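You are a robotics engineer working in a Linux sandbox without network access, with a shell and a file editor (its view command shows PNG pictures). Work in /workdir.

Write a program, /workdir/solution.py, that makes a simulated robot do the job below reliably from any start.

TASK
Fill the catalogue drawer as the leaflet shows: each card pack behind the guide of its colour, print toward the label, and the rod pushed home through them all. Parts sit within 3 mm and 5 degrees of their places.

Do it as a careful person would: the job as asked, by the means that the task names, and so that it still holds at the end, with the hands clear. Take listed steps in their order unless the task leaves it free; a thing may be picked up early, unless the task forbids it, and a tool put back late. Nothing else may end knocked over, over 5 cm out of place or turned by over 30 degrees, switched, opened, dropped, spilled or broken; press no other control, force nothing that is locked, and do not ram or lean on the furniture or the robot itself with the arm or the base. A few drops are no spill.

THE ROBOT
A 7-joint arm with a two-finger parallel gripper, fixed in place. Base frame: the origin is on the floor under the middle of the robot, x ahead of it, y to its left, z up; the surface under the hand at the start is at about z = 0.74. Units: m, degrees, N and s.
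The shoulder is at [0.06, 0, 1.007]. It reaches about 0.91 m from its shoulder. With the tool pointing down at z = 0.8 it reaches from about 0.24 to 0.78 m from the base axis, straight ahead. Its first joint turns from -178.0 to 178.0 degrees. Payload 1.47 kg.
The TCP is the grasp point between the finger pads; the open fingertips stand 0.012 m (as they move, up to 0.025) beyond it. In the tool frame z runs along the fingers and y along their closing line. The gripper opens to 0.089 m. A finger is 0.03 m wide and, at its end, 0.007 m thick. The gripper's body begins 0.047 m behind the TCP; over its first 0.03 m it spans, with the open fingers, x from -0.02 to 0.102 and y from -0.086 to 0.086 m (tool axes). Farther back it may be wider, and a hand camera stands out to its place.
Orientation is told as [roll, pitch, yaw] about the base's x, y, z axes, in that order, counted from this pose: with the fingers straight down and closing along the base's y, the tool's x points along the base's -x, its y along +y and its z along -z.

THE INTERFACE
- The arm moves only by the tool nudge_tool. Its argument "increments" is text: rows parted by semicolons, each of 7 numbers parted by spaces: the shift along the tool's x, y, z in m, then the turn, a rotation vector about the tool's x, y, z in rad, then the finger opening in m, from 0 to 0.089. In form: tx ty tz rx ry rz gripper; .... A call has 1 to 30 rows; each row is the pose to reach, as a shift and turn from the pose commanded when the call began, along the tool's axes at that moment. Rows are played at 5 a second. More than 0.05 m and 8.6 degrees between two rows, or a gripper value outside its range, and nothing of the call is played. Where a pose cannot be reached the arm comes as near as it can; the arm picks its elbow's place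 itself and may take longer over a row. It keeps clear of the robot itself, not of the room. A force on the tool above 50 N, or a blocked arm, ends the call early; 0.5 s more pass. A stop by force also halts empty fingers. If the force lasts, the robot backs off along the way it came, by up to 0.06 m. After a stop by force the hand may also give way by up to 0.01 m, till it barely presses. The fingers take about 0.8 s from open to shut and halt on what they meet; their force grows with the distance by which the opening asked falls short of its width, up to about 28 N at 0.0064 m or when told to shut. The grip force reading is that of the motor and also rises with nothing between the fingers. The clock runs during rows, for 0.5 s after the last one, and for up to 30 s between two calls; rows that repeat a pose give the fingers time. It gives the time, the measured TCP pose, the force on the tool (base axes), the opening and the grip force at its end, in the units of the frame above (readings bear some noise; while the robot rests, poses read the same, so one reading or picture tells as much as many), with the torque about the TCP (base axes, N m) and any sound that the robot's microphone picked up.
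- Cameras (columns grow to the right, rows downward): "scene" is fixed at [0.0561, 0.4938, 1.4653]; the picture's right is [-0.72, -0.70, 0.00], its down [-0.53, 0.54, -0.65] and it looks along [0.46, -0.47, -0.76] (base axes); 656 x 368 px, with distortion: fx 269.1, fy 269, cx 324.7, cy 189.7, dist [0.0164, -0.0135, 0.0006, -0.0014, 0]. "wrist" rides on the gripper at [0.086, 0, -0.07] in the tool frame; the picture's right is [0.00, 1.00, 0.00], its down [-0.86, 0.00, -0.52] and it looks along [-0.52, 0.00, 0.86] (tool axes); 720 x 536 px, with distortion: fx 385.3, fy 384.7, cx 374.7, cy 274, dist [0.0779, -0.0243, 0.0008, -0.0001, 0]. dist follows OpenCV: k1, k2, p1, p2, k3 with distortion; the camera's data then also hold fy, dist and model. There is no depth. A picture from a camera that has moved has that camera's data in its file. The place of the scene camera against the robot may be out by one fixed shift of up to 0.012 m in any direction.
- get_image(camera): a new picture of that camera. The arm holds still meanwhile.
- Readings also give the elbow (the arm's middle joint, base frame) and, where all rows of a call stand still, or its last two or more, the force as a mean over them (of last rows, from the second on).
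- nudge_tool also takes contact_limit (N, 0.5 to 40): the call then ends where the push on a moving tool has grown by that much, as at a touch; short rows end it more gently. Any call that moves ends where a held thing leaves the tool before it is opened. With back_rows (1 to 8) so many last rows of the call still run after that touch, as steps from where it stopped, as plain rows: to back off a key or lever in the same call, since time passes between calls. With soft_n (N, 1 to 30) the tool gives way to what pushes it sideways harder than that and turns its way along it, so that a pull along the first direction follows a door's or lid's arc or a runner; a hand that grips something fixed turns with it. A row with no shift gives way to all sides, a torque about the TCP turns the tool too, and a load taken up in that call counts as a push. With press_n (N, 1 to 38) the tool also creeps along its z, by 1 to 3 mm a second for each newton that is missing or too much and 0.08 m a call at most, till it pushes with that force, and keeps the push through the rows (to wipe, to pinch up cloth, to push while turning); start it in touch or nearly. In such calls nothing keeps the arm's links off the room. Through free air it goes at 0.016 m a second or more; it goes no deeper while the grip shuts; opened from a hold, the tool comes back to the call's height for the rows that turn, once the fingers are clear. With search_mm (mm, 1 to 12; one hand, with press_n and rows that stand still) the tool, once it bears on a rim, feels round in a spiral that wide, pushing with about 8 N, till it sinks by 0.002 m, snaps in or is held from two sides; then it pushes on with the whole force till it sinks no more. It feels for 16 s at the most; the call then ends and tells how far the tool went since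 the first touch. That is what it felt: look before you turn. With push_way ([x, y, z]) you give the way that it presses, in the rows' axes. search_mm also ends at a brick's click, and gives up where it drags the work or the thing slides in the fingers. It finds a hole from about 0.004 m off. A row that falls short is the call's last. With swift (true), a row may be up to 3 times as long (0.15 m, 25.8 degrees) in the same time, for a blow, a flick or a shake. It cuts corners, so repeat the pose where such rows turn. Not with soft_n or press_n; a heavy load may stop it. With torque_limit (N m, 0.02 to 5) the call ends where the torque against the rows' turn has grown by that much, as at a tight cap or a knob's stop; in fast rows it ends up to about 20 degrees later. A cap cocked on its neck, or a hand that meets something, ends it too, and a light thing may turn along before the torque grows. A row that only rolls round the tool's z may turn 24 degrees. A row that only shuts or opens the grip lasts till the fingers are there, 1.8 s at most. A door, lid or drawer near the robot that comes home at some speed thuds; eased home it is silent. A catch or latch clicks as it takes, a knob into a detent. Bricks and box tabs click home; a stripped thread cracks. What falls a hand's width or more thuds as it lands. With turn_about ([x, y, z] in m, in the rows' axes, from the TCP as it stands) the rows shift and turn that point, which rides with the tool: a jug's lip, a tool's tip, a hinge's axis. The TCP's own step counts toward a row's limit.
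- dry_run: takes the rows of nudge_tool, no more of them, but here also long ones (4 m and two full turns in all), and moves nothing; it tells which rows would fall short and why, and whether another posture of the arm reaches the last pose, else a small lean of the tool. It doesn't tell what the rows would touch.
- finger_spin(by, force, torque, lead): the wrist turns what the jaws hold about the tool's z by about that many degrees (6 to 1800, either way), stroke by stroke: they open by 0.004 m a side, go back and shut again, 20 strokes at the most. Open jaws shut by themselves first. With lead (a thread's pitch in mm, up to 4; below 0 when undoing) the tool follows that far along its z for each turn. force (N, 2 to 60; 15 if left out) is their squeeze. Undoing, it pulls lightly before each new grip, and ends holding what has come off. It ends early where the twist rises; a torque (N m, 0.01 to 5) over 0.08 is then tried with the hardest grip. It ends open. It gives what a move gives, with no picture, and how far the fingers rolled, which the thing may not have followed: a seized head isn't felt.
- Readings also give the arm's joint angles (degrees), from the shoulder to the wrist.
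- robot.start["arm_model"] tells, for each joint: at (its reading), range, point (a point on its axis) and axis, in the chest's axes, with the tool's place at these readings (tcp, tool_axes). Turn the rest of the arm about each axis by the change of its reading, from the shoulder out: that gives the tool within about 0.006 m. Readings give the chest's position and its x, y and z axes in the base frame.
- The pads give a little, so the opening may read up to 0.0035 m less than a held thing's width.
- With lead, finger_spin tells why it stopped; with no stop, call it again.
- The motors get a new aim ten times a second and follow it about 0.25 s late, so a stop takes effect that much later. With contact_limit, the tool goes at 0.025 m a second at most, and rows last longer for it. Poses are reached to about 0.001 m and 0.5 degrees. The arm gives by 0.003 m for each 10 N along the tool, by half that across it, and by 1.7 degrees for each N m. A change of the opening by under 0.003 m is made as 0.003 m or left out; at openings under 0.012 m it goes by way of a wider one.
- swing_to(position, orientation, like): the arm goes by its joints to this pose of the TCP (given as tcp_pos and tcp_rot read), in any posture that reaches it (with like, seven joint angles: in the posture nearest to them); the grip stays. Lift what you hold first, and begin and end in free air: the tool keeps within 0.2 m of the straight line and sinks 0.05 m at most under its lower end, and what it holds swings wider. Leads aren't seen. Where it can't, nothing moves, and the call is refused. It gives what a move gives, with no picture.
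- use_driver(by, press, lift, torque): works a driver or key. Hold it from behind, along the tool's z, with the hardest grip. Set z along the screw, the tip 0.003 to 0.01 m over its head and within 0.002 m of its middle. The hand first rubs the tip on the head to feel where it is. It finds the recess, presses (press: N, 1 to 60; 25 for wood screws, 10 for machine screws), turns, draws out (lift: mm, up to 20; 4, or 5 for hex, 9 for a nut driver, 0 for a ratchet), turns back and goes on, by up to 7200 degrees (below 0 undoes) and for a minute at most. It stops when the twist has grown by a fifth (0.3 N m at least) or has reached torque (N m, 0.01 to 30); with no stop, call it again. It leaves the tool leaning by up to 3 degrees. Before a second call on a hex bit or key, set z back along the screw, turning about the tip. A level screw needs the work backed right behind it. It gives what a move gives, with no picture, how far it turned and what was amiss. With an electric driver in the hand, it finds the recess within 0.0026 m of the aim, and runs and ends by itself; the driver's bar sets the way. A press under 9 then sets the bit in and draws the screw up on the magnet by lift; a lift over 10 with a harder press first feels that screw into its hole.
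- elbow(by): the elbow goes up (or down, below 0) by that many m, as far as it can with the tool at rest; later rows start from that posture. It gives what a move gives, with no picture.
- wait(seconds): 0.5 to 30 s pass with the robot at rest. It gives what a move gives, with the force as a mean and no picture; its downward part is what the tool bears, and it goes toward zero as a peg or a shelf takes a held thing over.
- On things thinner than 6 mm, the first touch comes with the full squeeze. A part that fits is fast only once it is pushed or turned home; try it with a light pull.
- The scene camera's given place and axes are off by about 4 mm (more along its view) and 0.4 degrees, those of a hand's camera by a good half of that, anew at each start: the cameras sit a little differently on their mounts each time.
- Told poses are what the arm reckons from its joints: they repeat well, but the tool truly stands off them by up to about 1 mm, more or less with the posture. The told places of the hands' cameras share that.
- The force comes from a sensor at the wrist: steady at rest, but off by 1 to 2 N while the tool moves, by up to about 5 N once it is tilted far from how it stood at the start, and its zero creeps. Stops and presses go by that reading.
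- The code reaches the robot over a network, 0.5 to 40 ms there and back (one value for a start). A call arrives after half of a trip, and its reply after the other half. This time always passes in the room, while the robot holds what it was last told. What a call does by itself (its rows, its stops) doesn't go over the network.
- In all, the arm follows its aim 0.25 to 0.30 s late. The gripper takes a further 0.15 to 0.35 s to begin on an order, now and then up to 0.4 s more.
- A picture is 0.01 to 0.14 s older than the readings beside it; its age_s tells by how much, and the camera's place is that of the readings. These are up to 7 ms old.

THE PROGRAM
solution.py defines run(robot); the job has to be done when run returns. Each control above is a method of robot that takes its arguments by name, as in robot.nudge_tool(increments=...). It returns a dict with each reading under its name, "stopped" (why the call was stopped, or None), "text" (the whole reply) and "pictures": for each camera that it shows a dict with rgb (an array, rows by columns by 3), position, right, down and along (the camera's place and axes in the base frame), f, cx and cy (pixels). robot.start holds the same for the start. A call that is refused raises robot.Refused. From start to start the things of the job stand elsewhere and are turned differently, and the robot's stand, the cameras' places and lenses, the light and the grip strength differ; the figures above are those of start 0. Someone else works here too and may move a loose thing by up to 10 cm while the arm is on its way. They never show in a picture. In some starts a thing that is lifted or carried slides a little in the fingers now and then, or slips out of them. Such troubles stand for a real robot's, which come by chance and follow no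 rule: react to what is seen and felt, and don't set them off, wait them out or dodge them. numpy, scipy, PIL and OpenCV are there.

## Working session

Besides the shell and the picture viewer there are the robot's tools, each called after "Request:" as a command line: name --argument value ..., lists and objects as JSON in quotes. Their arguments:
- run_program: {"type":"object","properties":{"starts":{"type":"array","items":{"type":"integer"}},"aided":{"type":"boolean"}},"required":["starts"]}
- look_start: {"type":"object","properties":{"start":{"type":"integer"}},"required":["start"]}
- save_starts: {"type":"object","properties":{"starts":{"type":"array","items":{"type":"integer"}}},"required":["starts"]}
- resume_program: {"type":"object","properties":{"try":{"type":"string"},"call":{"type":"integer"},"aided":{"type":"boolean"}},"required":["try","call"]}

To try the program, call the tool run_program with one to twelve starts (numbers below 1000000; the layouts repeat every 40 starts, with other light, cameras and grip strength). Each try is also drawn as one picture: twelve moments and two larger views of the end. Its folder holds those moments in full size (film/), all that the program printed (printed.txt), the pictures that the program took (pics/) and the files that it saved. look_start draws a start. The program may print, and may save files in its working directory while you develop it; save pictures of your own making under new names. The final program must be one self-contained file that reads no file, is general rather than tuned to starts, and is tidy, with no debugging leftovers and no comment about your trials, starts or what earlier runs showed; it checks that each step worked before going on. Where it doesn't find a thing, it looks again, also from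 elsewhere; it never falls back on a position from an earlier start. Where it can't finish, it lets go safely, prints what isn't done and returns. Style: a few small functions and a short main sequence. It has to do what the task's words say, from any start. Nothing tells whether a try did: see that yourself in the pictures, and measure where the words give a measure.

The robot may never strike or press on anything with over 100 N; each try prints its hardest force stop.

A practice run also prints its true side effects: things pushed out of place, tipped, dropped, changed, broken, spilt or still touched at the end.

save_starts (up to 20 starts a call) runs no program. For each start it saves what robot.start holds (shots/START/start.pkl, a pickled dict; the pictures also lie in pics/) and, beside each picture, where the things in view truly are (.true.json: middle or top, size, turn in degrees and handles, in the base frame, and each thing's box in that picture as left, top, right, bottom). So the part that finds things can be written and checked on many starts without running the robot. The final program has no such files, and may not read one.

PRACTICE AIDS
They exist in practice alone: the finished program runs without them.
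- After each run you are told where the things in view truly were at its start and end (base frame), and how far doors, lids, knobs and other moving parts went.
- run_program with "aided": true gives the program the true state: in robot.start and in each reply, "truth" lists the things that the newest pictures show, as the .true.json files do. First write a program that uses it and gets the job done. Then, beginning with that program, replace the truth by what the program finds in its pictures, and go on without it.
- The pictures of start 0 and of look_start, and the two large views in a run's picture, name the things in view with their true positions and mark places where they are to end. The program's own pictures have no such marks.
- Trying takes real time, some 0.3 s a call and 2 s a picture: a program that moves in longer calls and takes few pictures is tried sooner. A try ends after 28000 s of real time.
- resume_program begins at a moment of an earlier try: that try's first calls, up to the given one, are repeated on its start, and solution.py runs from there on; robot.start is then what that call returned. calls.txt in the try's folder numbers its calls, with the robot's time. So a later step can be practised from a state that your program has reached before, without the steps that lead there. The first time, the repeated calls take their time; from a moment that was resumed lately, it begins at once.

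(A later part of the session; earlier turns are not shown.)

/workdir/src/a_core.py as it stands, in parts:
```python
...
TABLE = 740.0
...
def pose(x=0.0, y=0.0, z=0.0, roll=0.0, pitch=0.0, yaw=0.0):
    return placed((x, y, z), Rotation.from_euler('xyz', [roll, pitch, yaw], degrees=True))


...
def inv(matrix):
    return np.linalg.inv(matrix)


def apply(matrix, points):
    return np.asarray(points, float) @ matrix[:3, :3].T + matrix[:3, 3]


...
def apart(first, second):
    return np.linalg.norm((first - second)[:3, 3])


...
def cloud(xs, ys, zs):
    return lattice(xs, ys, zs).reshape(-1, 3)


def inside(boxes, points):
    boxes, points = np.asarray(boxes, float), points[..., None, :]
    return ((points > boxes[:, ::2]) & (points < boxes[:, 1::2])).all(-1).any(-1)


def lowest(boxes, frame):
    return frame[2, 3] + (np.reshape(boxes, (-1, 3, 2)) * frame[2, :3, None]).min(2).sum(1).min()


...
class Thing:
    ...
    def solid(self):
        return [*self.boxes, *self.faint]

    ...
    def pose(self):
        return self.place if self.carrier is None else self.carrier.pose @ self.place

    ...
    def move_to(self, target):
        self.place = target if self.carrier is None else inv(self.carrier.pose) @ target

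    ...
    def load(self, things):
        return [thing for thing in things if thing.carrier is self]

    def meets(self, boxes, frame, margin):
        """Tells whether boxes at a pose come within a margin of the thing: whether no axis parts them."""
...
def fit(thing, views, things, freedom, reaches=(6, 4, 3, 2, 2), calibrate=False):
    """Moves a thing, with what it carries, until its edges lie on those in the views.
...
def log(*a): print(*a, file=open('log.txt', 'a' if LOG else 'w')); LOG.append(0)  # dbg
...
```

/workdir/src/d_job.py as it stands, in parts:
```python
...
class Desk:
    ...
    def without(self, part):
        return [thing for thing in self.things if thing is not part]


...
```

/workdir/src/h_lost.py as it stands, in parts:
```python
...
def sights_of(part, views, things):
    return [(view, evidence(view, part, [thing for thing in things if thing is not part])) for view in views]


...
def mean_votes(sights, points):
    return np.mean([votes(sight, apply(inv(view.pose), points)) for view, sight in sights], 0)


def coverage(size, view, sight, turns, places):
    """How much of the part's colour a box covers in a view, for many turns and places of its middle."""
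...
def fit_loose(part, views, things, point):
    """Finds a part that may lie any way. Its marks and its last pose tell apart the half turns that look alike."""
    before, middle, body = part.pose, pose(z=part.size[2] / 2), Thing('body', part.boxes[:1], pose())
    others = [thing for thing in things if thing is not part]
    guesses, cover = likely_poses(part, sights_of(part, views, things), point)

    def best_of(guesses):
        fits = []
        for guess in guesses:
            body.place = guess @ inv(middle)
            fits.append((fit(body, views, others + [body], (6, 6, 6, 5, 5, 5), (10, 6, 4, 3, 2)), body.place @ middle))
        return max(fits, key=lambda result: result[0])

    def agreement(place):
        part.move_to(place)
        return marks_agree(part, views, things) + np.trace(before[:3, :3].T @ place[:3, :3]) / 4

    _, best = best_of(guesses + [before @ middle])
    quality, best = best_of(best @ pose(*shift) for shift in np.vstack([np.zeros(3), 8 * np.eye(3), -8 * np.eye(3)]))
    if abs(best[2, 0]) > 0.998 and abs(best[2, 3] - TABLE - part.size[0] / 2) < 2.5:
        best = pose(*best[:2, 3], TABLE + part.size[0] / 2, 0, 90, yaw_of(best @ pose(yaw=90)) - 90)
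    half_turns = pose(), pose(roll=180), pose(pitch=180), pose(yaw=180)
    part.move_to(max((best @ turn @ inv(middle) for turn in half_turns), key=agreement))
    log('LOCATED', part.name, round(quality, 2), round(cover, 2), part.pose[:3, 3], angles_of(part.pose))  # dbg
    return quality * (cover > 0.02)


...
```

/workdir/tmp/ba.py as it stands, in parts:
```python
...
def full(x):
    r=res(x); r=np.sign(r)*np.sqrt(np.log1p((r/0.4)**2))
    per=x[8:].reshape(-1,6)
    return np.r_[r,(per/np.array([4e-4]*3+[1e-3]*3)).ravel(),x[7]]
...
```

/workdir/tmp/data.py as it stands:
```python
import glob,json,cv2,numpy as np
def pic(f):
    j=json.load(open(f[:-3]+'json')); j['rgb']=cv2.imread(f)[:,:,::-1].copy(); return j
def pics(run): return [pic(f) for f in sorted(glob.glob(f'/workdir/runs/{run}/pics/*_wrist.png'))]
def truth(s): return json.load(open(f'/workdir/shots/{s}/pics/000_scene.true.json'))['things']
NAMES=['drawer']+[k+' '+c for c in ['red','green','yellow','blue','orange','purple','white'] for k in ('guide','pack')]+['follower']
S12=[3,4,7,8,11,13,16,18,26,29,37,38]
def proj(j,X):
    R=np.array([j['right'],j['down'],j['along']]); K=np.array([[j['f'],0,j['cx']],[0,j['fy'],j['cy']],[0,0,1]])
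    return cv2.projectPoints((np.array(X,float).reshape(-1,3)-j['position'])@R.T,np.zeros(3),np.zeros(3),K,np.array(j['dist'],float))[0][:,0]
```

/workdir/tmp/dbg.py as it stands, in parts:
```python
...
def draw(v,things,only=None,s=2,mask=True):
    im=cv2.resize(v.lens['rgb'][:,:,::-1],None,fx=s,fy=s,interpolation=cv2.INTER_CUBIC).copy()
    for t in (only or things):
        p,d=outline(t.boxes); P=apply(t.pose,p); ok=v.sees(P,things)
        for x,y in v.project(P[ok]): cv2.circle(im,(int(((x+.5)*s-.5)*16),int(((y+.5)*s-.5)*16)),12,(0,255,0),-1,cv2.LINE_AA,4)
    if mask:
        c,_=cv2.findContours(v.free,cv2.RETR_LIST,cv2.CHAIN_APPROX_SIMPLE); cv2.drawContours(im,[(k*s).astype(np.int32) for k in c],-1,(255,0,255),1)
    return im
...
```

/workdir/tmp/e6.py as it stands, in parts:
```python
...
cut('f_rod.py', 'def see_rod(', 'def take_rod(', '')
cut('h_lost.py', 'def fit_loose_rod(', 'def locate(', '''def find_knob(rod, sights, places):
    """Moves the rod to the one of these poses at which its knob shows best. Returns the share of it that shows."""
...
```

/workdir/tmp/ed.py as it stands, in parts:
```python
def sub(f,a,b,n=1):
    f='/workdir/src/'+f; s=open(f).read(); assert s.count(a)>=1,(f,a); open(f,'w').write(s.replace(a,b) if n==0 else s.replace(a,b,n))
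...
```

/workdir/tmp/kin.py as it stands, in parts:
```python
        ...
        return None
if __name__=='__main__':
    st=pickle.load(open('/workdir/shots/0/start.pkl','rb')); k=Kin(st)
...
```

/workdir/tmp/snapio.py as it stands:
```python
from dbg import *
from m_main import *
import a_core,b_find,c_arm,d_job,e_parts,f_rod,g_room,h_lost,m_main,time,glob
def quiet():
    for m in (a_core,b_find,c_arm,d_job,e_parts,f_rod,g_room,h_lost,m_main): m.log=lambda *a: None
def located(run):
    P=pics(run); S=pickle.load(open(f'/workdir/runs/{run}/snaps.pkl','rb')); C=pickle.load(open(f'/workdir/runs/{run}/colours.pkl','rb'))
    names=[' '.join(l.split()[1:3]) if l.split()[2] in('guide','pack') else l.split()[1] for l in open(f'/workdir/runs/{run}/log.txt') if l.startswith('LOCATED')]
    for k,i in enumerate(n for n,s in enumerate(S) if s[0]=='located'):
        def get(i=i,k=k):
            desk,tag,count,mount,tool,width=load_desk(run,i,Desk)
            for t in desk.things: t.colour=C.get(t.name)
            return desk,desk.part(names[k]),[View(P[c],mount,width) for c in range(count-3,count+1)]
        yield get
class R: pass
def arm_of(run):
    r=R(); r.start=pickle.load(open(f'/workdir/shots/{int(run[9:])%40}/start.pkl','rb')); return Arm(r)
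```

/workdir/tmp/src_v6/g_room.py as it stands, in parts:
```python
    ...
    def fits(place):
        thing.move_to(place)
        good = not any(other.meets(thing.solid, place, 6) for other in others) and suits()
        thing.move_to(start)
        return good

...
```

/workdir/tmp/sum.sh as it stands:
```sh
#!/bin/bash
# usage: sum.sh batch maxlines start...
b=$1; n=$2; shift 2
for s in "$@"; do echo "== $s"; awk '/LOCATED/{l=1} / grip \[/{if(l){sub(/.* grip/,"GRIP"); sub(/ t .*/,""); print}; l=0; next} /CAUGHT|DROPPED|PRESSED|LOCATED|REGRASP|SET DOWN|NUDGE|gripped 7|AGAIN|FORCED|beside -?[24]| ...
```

View /workdir/tmp/b.png

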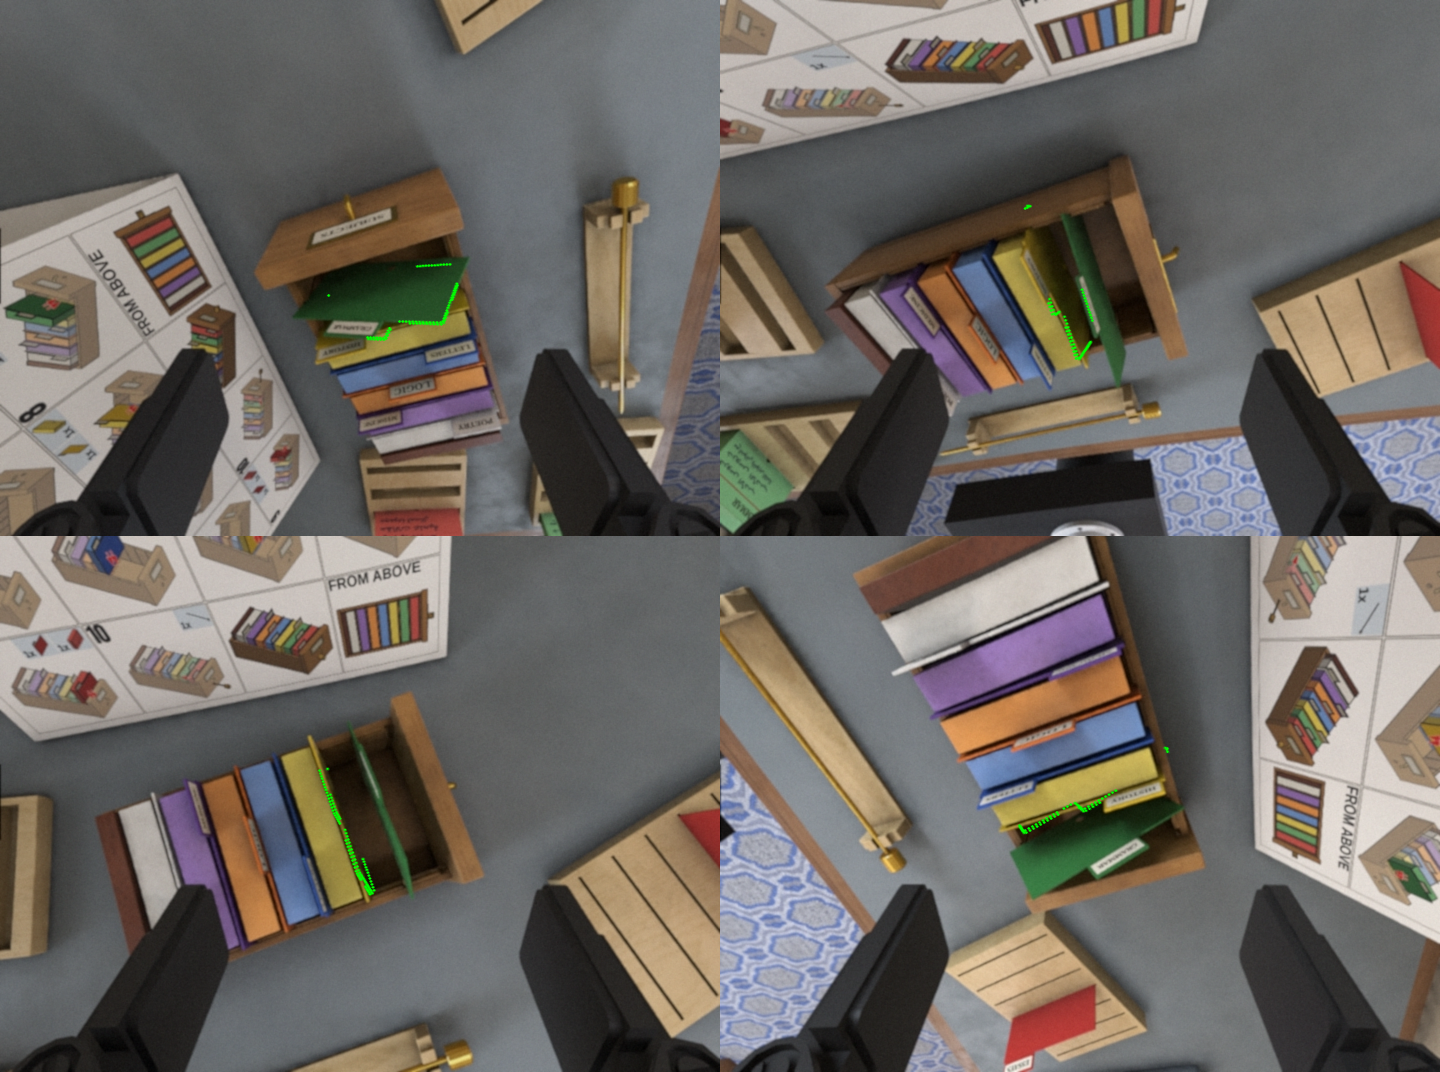

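View /workdir/tmp/a.png

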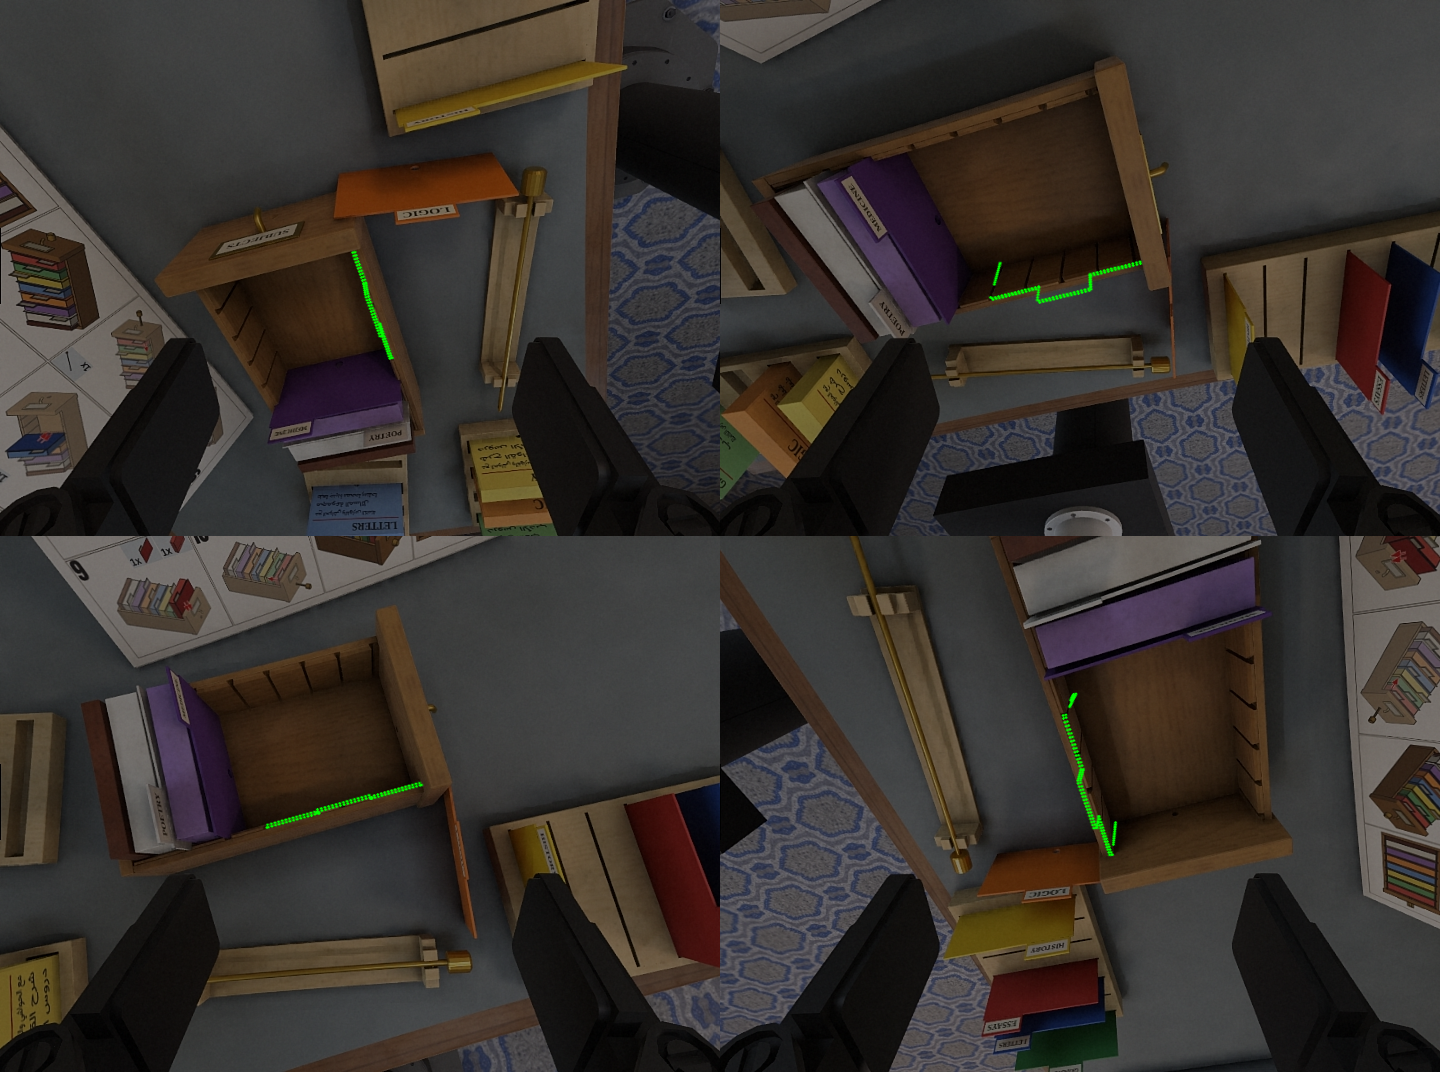

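```bash
cd /workdir/tmp && cat > ev.py <<'E'
from snapio import *
rows=[]
for arg in sys.argv[1:]:
    run,k=arg.split(':'); desk,part,views=list(located(run))[int(k)]()
    rows.append(np.hstack([np.uint8(np.clip((vote.T+1)*127,0,255)) for v,(d,vote) in sights_of(part,views,desk.things)]))
cv2.imwrite('a.png',np.vstack(rows))
E
python ev.py 040_start230:1 040_start217:0
```

```text
(no output)
```

View /workdir/tmp/a.png

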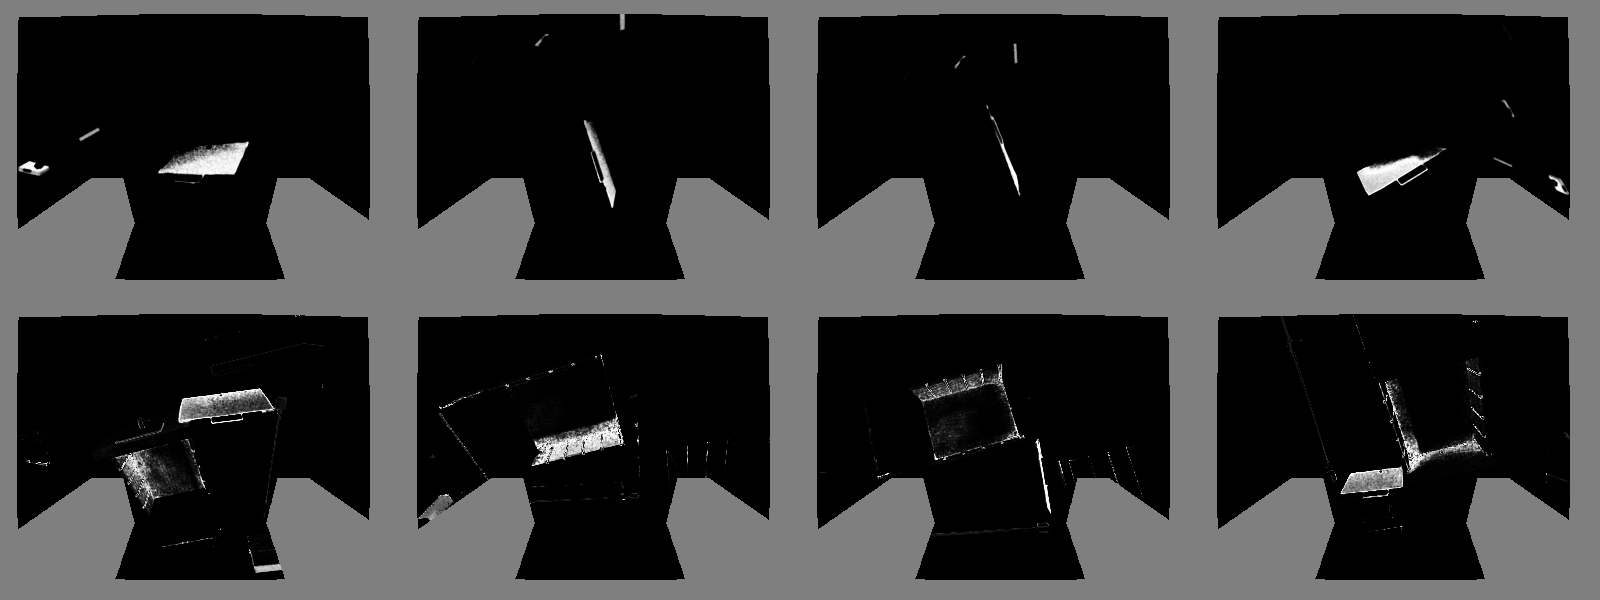

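```bash
cd /workdir/tmp && cat > mkset.py <<'E'
from snapio import *
quiet(); out=[]
for d in sorted(sum((glob.glob(f'/workdir/runs/{b}_*') for b in sys.argv[1:]),[])):
    run=d.split('/')[-1]; Q=[float(l.split('[')[0].split()[-2]) for l in open(d+'/log.txt') if l.startswith('LOCATED')]; last={}
    for k,g in enumerate(located(run)):
        desk,part,views=g()
        if part is desk.rod: continue
        if part.name in last and sum(apart(p,part.pose)<3 for p in last[part.name])>=1: continue
        last.setdefault(part.name,[]).append(part.pose)
        pen=lowest(part.boxes,part.pose)<TABLE-4 or any(t.meets(part.boxes,part.pose,-4) for t in desk.without(part) if t.name!='leaflet')
        out.append((run,k,part.name,Q[k],pen))
pickle.dump(out,open('set.pkl','wb')); print(len(out)); print([(r[1:3]+r[9:],k,q,int(p)) for r,k,n,q,p in out if p or q<0.66])
E
python mkset.py 037 039 040
```

```text
136
[('3718', 8, 0.46, 1), ('3718', 9, 0.26, 1), ('3718', 10, 0.39, 1), ('3718', 11, 0.33, 1), ('39233', 0, 0.41, 1), ('39233', 3, 0.81, 1), ('39233', 4, 0.77, 1), ('39233', 5, 0.75, 1), ('39233', 7, 0.73, 1), ('39233', 8, 0.81, 1), ('39233', 9, 0.79, 1), ('39233', 14, 0.55, 1), ('39236', 1, 0.92, 1), ('40209', 0, 0.6, 1), ('40209', 1, 0.63, 1), ('40217', 0, 0.7, 1), ('40217', 1, 0.66, 1), ('40217', 2, 0.7, 1), ('40217', 4, 0.84, 1), ('40217', 5, 0.68, 1), ('40217', 9, 0.68, 1), ('40217', 10, 0.7, 1), ('40217', 11, 0.72, 1), ('40217', 12, 0.79, 1), ('40217', 13, 0.82, 1), ('40217', 14, 0.81, 1), ('40225', 11, 0.71, 1), ('40225', 16, 0.6, 0), ('40225', 22, 0.57, 0), ('40230', 1, 0.64, 1), ('40230', 13, 0.73, 1), ('40230', 14, 0.71, 1), ('40233', 5, 0.83, 1), ('40235', 2, 0.77, 1), ('40235', 4, 0.87, 1), ('40235', 17, 0.97, 1), ('40235', 20, 0.63, 0)]
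```

```bash
cd /workdir/tmp && cat > t64.py <<'E'
import os; os.environ['OMP_NUM_THREADS']='1'; os.environ['OPENBLAS_NUM_THREADS']='1'
from snapio import *
import warnings; warnings.simplefilter('ignore')
quiet(); cv2.setNumThreads(1)
from multiprocessing import Pool
def make(pen=0.3,soft=0,seed=0,N=3000,it=200,power=3):
  def likely(part, sights, point, things):
    random = np.random.default_rng(seed)
    places = (*point[:2], TABLE) + random.uniform((-220, -220, 0), (220, 220, 170), (250000, 3))
    weights = np.maximum(mean_votes(sights, places), 0.02) ** power
    places, turns = random.choice(places, N, p=weights / weights.sum()), Rotation.random(N, random)
    scores = np.full(N, -np.inf)
    core=cloud(0,(-50,-17,17,50),(-25,0,25)); solids=[t for t in things if t is not part and 'stand' not in t.name and 'guide' not in t.name and t.name[:3] not in('lea','rod') and np.linalg.norm((t.middle-point)[:2])<330]
    for spread, count in zip(np.geomspace(25, 0.7, it), np.geomspace(N, 30, it).astype(int)):
        noise = spread * random.normal(size=(len(scores), 6)) * (random.random((len(scores), 6)) < 0.6)
        if soft: noise*=np.exp(random.uniform(-soft,0.3,(len(scores),1)))
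        trial = turns * Rotation.from_rotvec(1.5 * noise[:, 3:], degrees=True), places + turns.apply(noise[:, :3])
        gained = np.mean([coverage(part.size, *sight, *trial) for sight in sights], 0)
        gained -= abs(trial[1][:, 2] - TABLE) / 1500 * ('pack' in part.name)
        if pen:
            pts=core@trial[0].as_matrix().swapaxes(1,2)+trial[1][:,None]
            gained -= pen*np.any([pts[...,2]<TABLE]+[inside(t.solid[:5]+t.solid[19:21],apply(inv(t.pose),pts)) for t in solids],0).mean(1)
        keep = np.argsort(-np.maximum(scores, gained))[:count]
        keep += len(scores) * (gained > scores)[keep]
        turns, places = Rotation.concatenate([turns, trial[0]])[keep], np.vstack([places, trial[1]])[keep]
        scores = np.r_[scores, gained][keep]
    return list(map(placed, places[::8], turns[::8])), scores[0]
  return likely
def one(a):
    (run,k,name,q0,pen),V=a
    desk,part,views=list(located(run))[k](); ref=part.pose
    v=views[1]; point=v.pose[:3,3]+v.pose[:3,2]*340
    f=make(**V); cov=[]
    def lp(p,s,pt): r=f(p,s,pt,desk.things); cov.append(r[1]); return r
    h_lost.likely_poses=lp; part.move_to(pose(z=150)@ref); t=time.time()
    q=fit_loose(part,views,desk.things,point)
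    return ref,part.pose,q,cov[0],time.time()-t
if __name__=='__main__':
    S=pickle.load(open('set.pkl','rb')); S=[s for s in S if 'guide' in s[2]]
    if sys.argv[1]=='hard': S=[s for s in S if s[4] or s[3]<0.66]
    for arg in sys.argv[2:]:
        V=eval(f'dict({arg})')
        with Pool(2) as p: Rs=p.map(one,[(s,V) for s in S],1)
        A=pickle.load(open('res64.pkl','rb')) if os.path.exists('res64.pkl') else {}
        A.setdefault(arg,{}).update({s[:2]:r for s,r in zip(S,Rs)}); pickle.dump(A,open('res64.pkl','wb'))
E
cat > r64.py <<'E'
from dbg import *
A=pickle.load(open('res64.pkl','rb')); names=list(A) if len(sys.argv)<3 else sys.argv[2:]
keys=sorted(set.intersection(*(set(A[n]) for n in names))); bad={n:[] for n in names}
mid=pose(z=37.5)
for key in keys:
    best=max((A[n][key] for n in A if key in A[n]),key=lambda r:r[2]+2*r[3]); row=''
    for n in names:
        r=A[n][key]; d=inv(best[1]@mid)@r[1]@mid; ok=np.linalg.norm(d[:3,3])<5 and np.abs(np.diag(d)[:3]).min()>0.99
        row+=f' | {r[2]:.2f} {r[3]:.2f} {"ok" if ok else "XX"}'
        if not ok: bad[n].append(f'{key[0][1:3]}_{key[0][9:]}:{key[1]}({r[2]:.2f})')
    if sys.argv[1]=='v' and ('XX' in row or best[2]<0.6): print(key[0][1:3],key[0][9:],key[1],best[1][:3,3].round(),row)
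for n in names: print(n,len(keys),'bad',len(bad[n]),'t',round(np.mean([A[n][k][4] for k in keys]),1),' '.join(bad[n]) if sys.argv[1]!='v' else '')
E
time python t64.py hard pen=0 pen=0.3 pen=0.3,soft=1.5; python r64.py v
```

```text
39 233 0 [ 521. -367.  768.]  | 0.43 0.12 XX | 0.82 0.12 ok | 0.82 0.12 ok
39 233 5 [ 524. -393.  768.]  | 0.69 0.06 XX | 0.79 0.07 ok | 0.79 0.07 ok
39 233 14 [ 543. -438.  741.]  | 0.57 0.10 ok | 0.57 0.10 ok | 0.55 0.10 ok
40 209 0 [ 513. -106.  740.]  | 0.61 0.19 ok | 0.59 0.19 XX | 0.62 0.19 ok
40 209 1 [ 512. -110.  743.]  | 0.59 0.29 XX | 0.68 0.29 XX | 0.70 0.29 ok
40 217 0 [ 498. -220.  741.]  | 0.57 0.04 XX | 0.89 0.03 ok | 0.89 0.03 ok
40 217 1 [ 498. -220.  741.]  | 0.68 0.04 XX | 0.92 0.05 ok | 0.92 0.05 ok
40 217 5 [ 498. -220.  741.]  | 0.76 0.05 XX | 0.92 0.06 ok | 0.93 0.06 ok
40 217 9 [ 499. -220.  741.]  | 0.67 0.05 XX | 0.92 0.05 ok | 0.92 0.05 ok
40 217 12 [ 571. -126.  732.]  | 0.77 0.17 XX | 0.93 0.17 ok | 0.78 0.17 XX
40 217 13 [631. -57. 811.]  | 0.69 0.12 XX | 0.65 0.12 XX | 0.80 0.12 ok
40 217 14 [ 582. -126.  736.]  | 0.79 0.16 ok | 0.76 0.16 ok | 0.76 0.17 XX
40 225 16 [ 580. -230.  840.]  | 0.48 0.23 ok | 0.43 0.23 XX | 0.43 0.23 XX
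40 230 1 [ 588. -133.  784.]  | 0.62 0.04 XX | 0.70 0.05 ok | 0.70 0.05 ok
40 230 13 [ 584. -158.  780.]  | 0.47 0.04 XX | 0.48 0.04 ok | 0.47 0.04 ok
40 230 14 [ 586. -134.  782.]  | 0.39 0.04 XX | 0.55 0.04 ok | 0.64 0.04 ok
pen=0 35 bad 12 t 4.9 
pen=0.3 35 bad 4 t 5.6 
pen=0.3,soft=1.5 35 bad 3 t 5.5 
real	6m18.219s
user	12m4.911s
sys	0m4.179s
```

```bash
cd /workdir/tmp && cat > ev.py <<'E'
from snapio import *
rows=[]
for arg in sys.argv[1:]:
    run,k=arg.split(':'); desk,part,views=list(located(run))[int(k)]()
    rows.append(np.hstack([cv2.resize(draw(v,desk.things,[part],s=1,mask=False),(360,268),interpolation=cv2.INTER_AREA) for v in views]))
    rows.append(np.hstack([cv2.resize(np.dstack([np.uint8(np.clip((vote.T+1)*127,0,255))]*3),(360,268))[:190] for v,(d,vote) in sights_of(part,views,desk.things)]))
cv2.imwrite('a.png',np.vstack(rows))
E
python ev.py 040_start209:0 040_start225:16 040_start217:12; cd ..;  tmp/sum.sh 040 60 209 | grep -v "^FORCED\|^PRESSED\|^$" | cut -c1-330
```

```text
== 209
DROPPED [552 -20 949] 165 | LOC 0.6 0.19 [513 -106 739] [-0 -34 -105] | GRIP [0. -50 39] [180 -10 90] | LOC 0.63 0.29 [511 -110 741] [0.7 -29 -104] | GRIP [0. -44 39] [180 -15 90] | LOC 0.77 0.3 [512 -110 741] [-0 -23 -103] | GRIP [0. -44 39] [180 -10 90]
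DROPPED [606 67 950] 433 | LOC 0.9 0.47 [627 82 785] [94 65 -13]
NUDGE orange guide [615 46 784] [-14 -42 0.] [180 0. 7] | LOC 0.89 0.48 [627 80 785] [95 65 -13] | REGRASP 75 [-177 5 -18] [90 12 0.] | GRIP [9 62 37] [90 0. 60] |  gripped 75 16 [0.5, -0, 0.0] | down 1 | LOC 0.86 0.27 [612 -68 819] [90 11 -103] | GRIP [0. 38 39] [180 15 90]
DROPPED [592 4 950] 768 | LOC 0.9 0.18 [520 -116 741] [100 90 0.]
AGAIN near rod rest [2 -0] | REGRASP 75 [180 -45 -10] [-90 -12 180] | GRIP [-3 -42 37] [90 -0 135] |  gripped 75 18 [-0, -1, 3] | down -0 | LOC 0.87 0.28 [614 -68 819] [-90 -13 77] | GRIP [0. -38 39] [180 -30 90]
DROPPED [448 -307 950] 972 | LOC 0.93 0.37 [405 -399 766] [0.4 -45 -106]
AGAIN near guide stand [-0 3] | GRIP [0. 0. 81] [180 0. 90]
AGAIN guide stand 0.58 [20 1] -3
```

View /workdir/tmp/a.png

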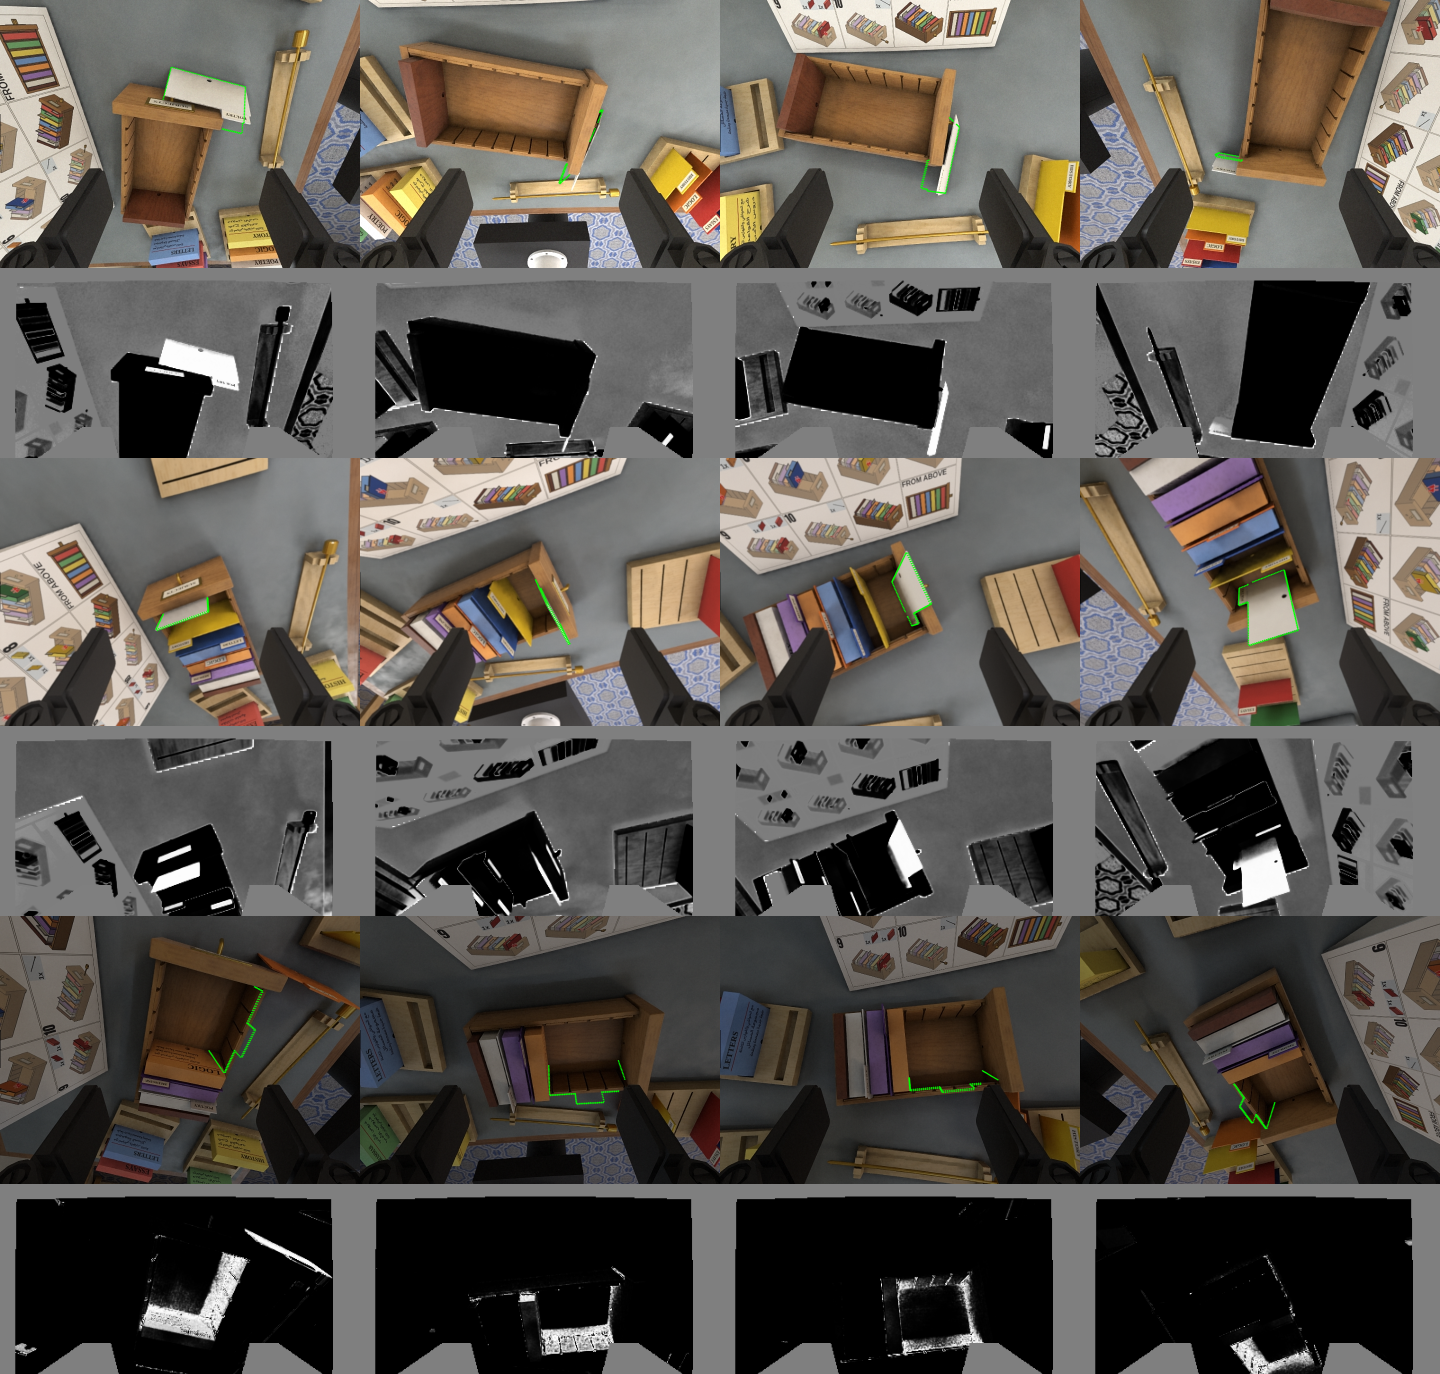

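```bash
cd /workdir/src && PYTHONPATH=/workdir/tmp python - <<'E'
from ed import *
f='h_lost.py'
sub(f,'''            fits.append((fit(body, views, others + [body], (6, 6, 6, 5, 5, 5), (10, 6, 4, 3, 2)), body.place @ middle))
''','''            quality = fit(body, views, others + [body], (6, 6, 6, 5, 5, 5), (10, 6, 4, 3, 2))
            sunk = lowest(body.boxes, body.pose) < TABLE - 4 or things[0].meets(body.boxes, body.pose, -4)
            fits.append((quality * (1 - 0.7 * sunk), body.place @ middle))
''')
sub(f,'''    quality, best = best_of(best @ pose(*shift) for shift in np.vstack([np.zeros(3), 8 * np.eye(3), -8 * np.eye(3)]))
''','''    quality, best = best_of(best @ pose(*step) for step in np.vstack([np.zeros(6), 8 * np.eye(6), -8 * np.eye(6)]))
''')
E
cd ../tmp; time python t64.py all pen=0.3,soft=1.5,seed=1; python r64.py v pen=0.3,soft=1.5,seed=1
cat > r65.py <<'E'
from dbg import *
A=pickle.load(open('res64.pkl','rb'))[sys.argv[1]]; mid=pose(z=37.5); print(len(A))
for k,r in A.items():
    d=inv(r[0]@mid)@r[1]@mid
    if np.linalg.norm(d[:3,3])>5 or np.diag(d)[:3].min()<0.99 or r[2]<0.6: print(k[0][1:3],k[0][9:],k[1],r[0][:3,3].round(),r[1][:3,3].round(),round(r[2],2),round(r[3],2))
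E
echo; python r65.py pen=0.3,soft=1.5,seed=1
```

```text
37 26 1 [ 774. -204.  892.]  | 0.00 0.01 ok
37 26 2 [ 762. -201.  905.]  | 0.50 0.04 ok
37 26 3 [ 354. -117.  826.]  | 0.47 0.03 ok
37 26 4 [ 727. -182.  942.]  | 0.00 0.00 ok
39 233 14 [ 536. -380.  788.]  | 0.57 0.10 ok
40 209 1 [ 512. -110.  743.]  | 0.69 0.29 XX
40 217 11 [626. -59. 739.]  | 0.30 0.12 XX
40 217 12 [ 571. -126.  732.]  | 0.39 0.17 XX
40 217 13 [631. -57. 811.]  | 0.40 0.12 XX
40 217 14 [ 582. -126.  736.]  | 0.23 0.17 XX
40 225 11 [ 540. -161.  756.]  | 0.38 0.13 XX
40 225 16 [ 580. -230.  840.]  | 0.42 0.23 XX
40 225 21 [ 579. -231.  824.]  | 0.47 0.12 ok
40 230 13 [ 584. -158.  780.]  | 0.23 0.04 XX
40 230 14 [ 586. -134.  782.]  | 0.42 0.04 XX
40 235 4 [546.  18. 793.]  | 0.32 0.18 XX
pen=0.3,soft=1.5,seed=1 119 bad 10 t 5.6 

119
37 18 8 [641.  66. 808.] [625.  39. 788.] 0.74 0.26
37 18 9 [636.  55. 773.] [625.  38. 788.] 0.75 0.23
37 18 10 [571.  41. 770.] [625.  39. 788.] 0.79 0.23
37 18 11 [627.  56. 779.] [625.  39. 789.] 0.76 0.23
37 26 0 [ 729. -181.  788.] [647. -78. 957.] 0.65 0.09
37 26 1 [ 735. -184.  792.] [ 774. -204.  892.] 0.0 0.01
37 26 2 [ 726. -182.  786.] [ 762. -201.  905.] 0.5 0.04
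37 26 3 [ 727. -182.  790.] [ 354. -117.  826.] 0.47 0.03
37 26 4 [ 725. -183.  786.] [ 727. -182.  942.] 0.0 0.0
39 233 0 [ 520. -354.  749.] [ 521. -367.  768.] 0.82 0.12
39 233 5 [ 516. -400.  777.] [ 524. -393.  768.] 0.81 0.07
39 233 14 [ 536. -381.  791.] [ 536. -380.  788.] 0.57 0.1
40 209 0 [ 513. -106.  740.] [ 513. -104.  750.] 0.74 0.19
40 209 1 [ 512. -110.  741.] [ 513. -105.  750.] 0.69 0.29
40 217 0 [ 570. -130.  732.] [ 498. -220.  741.] 0.89 0.03
40 217 1 [ 566. -129.  732.] [ 498. -220.  741.] 0.92 0.05
40 217 2 [ 556. -130.  730.] [ 498. -220.  741.] 0.91 0.05
40 217 4 [ 556. -123.  731.] [ 498. -220.  741.] 0.92 0.06
40 217 5 [ 563. -126.  732.] [ 498. -220.  741.] 0.93 0.06
40 217 9 [ 555. -130.  738.] [ 499. -220.  741.] 0.93 0.05
40 217 10 [ 557. -132.  732.] [ 498. -220.  741.] 0.93 0.06
40 217 11 [627. -59. 738.] [628. -51. 888.] 0.3 0.12
40 217 12 [ 587. -127.  746.] [ 593. -126.  751.] 0.39 0.17
40 217 13 [628. -54. 817.] [620. -54. 968.] 0.4 0.12
40 217 14 [ 579. -124.  735.] [ 590. -125.  736.] 0.23 0.17
40 225 11 [ 540. -161.  756.] [ 539. -167.  765.] 0.38 0.13
40 225 16 [ 580. -226.  820.] [ 580. -234.  852.] 0.42 0.23
40 225 21 [ 580. -226.  819.] [ 579. -231.  824.] 0.47 0.12
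40 225 22 [ 519. -230.  786.] [ 519. -227.  785.] 0.56 0.1
40 228 4 [ 466. -343.  768.] [ 467. -345.  767.] 0.99 0.54
40 230 1 [ 585. -104.  746.] [ 587. -133.  784.] 0.7 0.05
40 230 13 [ 582. -102.  737.] [618. -99. 951.] 0.23 0.04
40 230 14 [583. -99. 739.] [ 635. -164.  812.] 0.42 0.04
40 235 4 [546.  18. 793.] [553.  15. 942.] 0.32 0.18
40 235 9 [ 489. -102.  755.] [ 483. -100.  754.] 0.82 0.03
real	6m59.147s
user	13m44.401s
sys	0m3.351s
```

```bash
cd /workdir/tmp && python ev.py 037_start26:1 040_start235:4 040_start225:11
```

```text
(no output)
```

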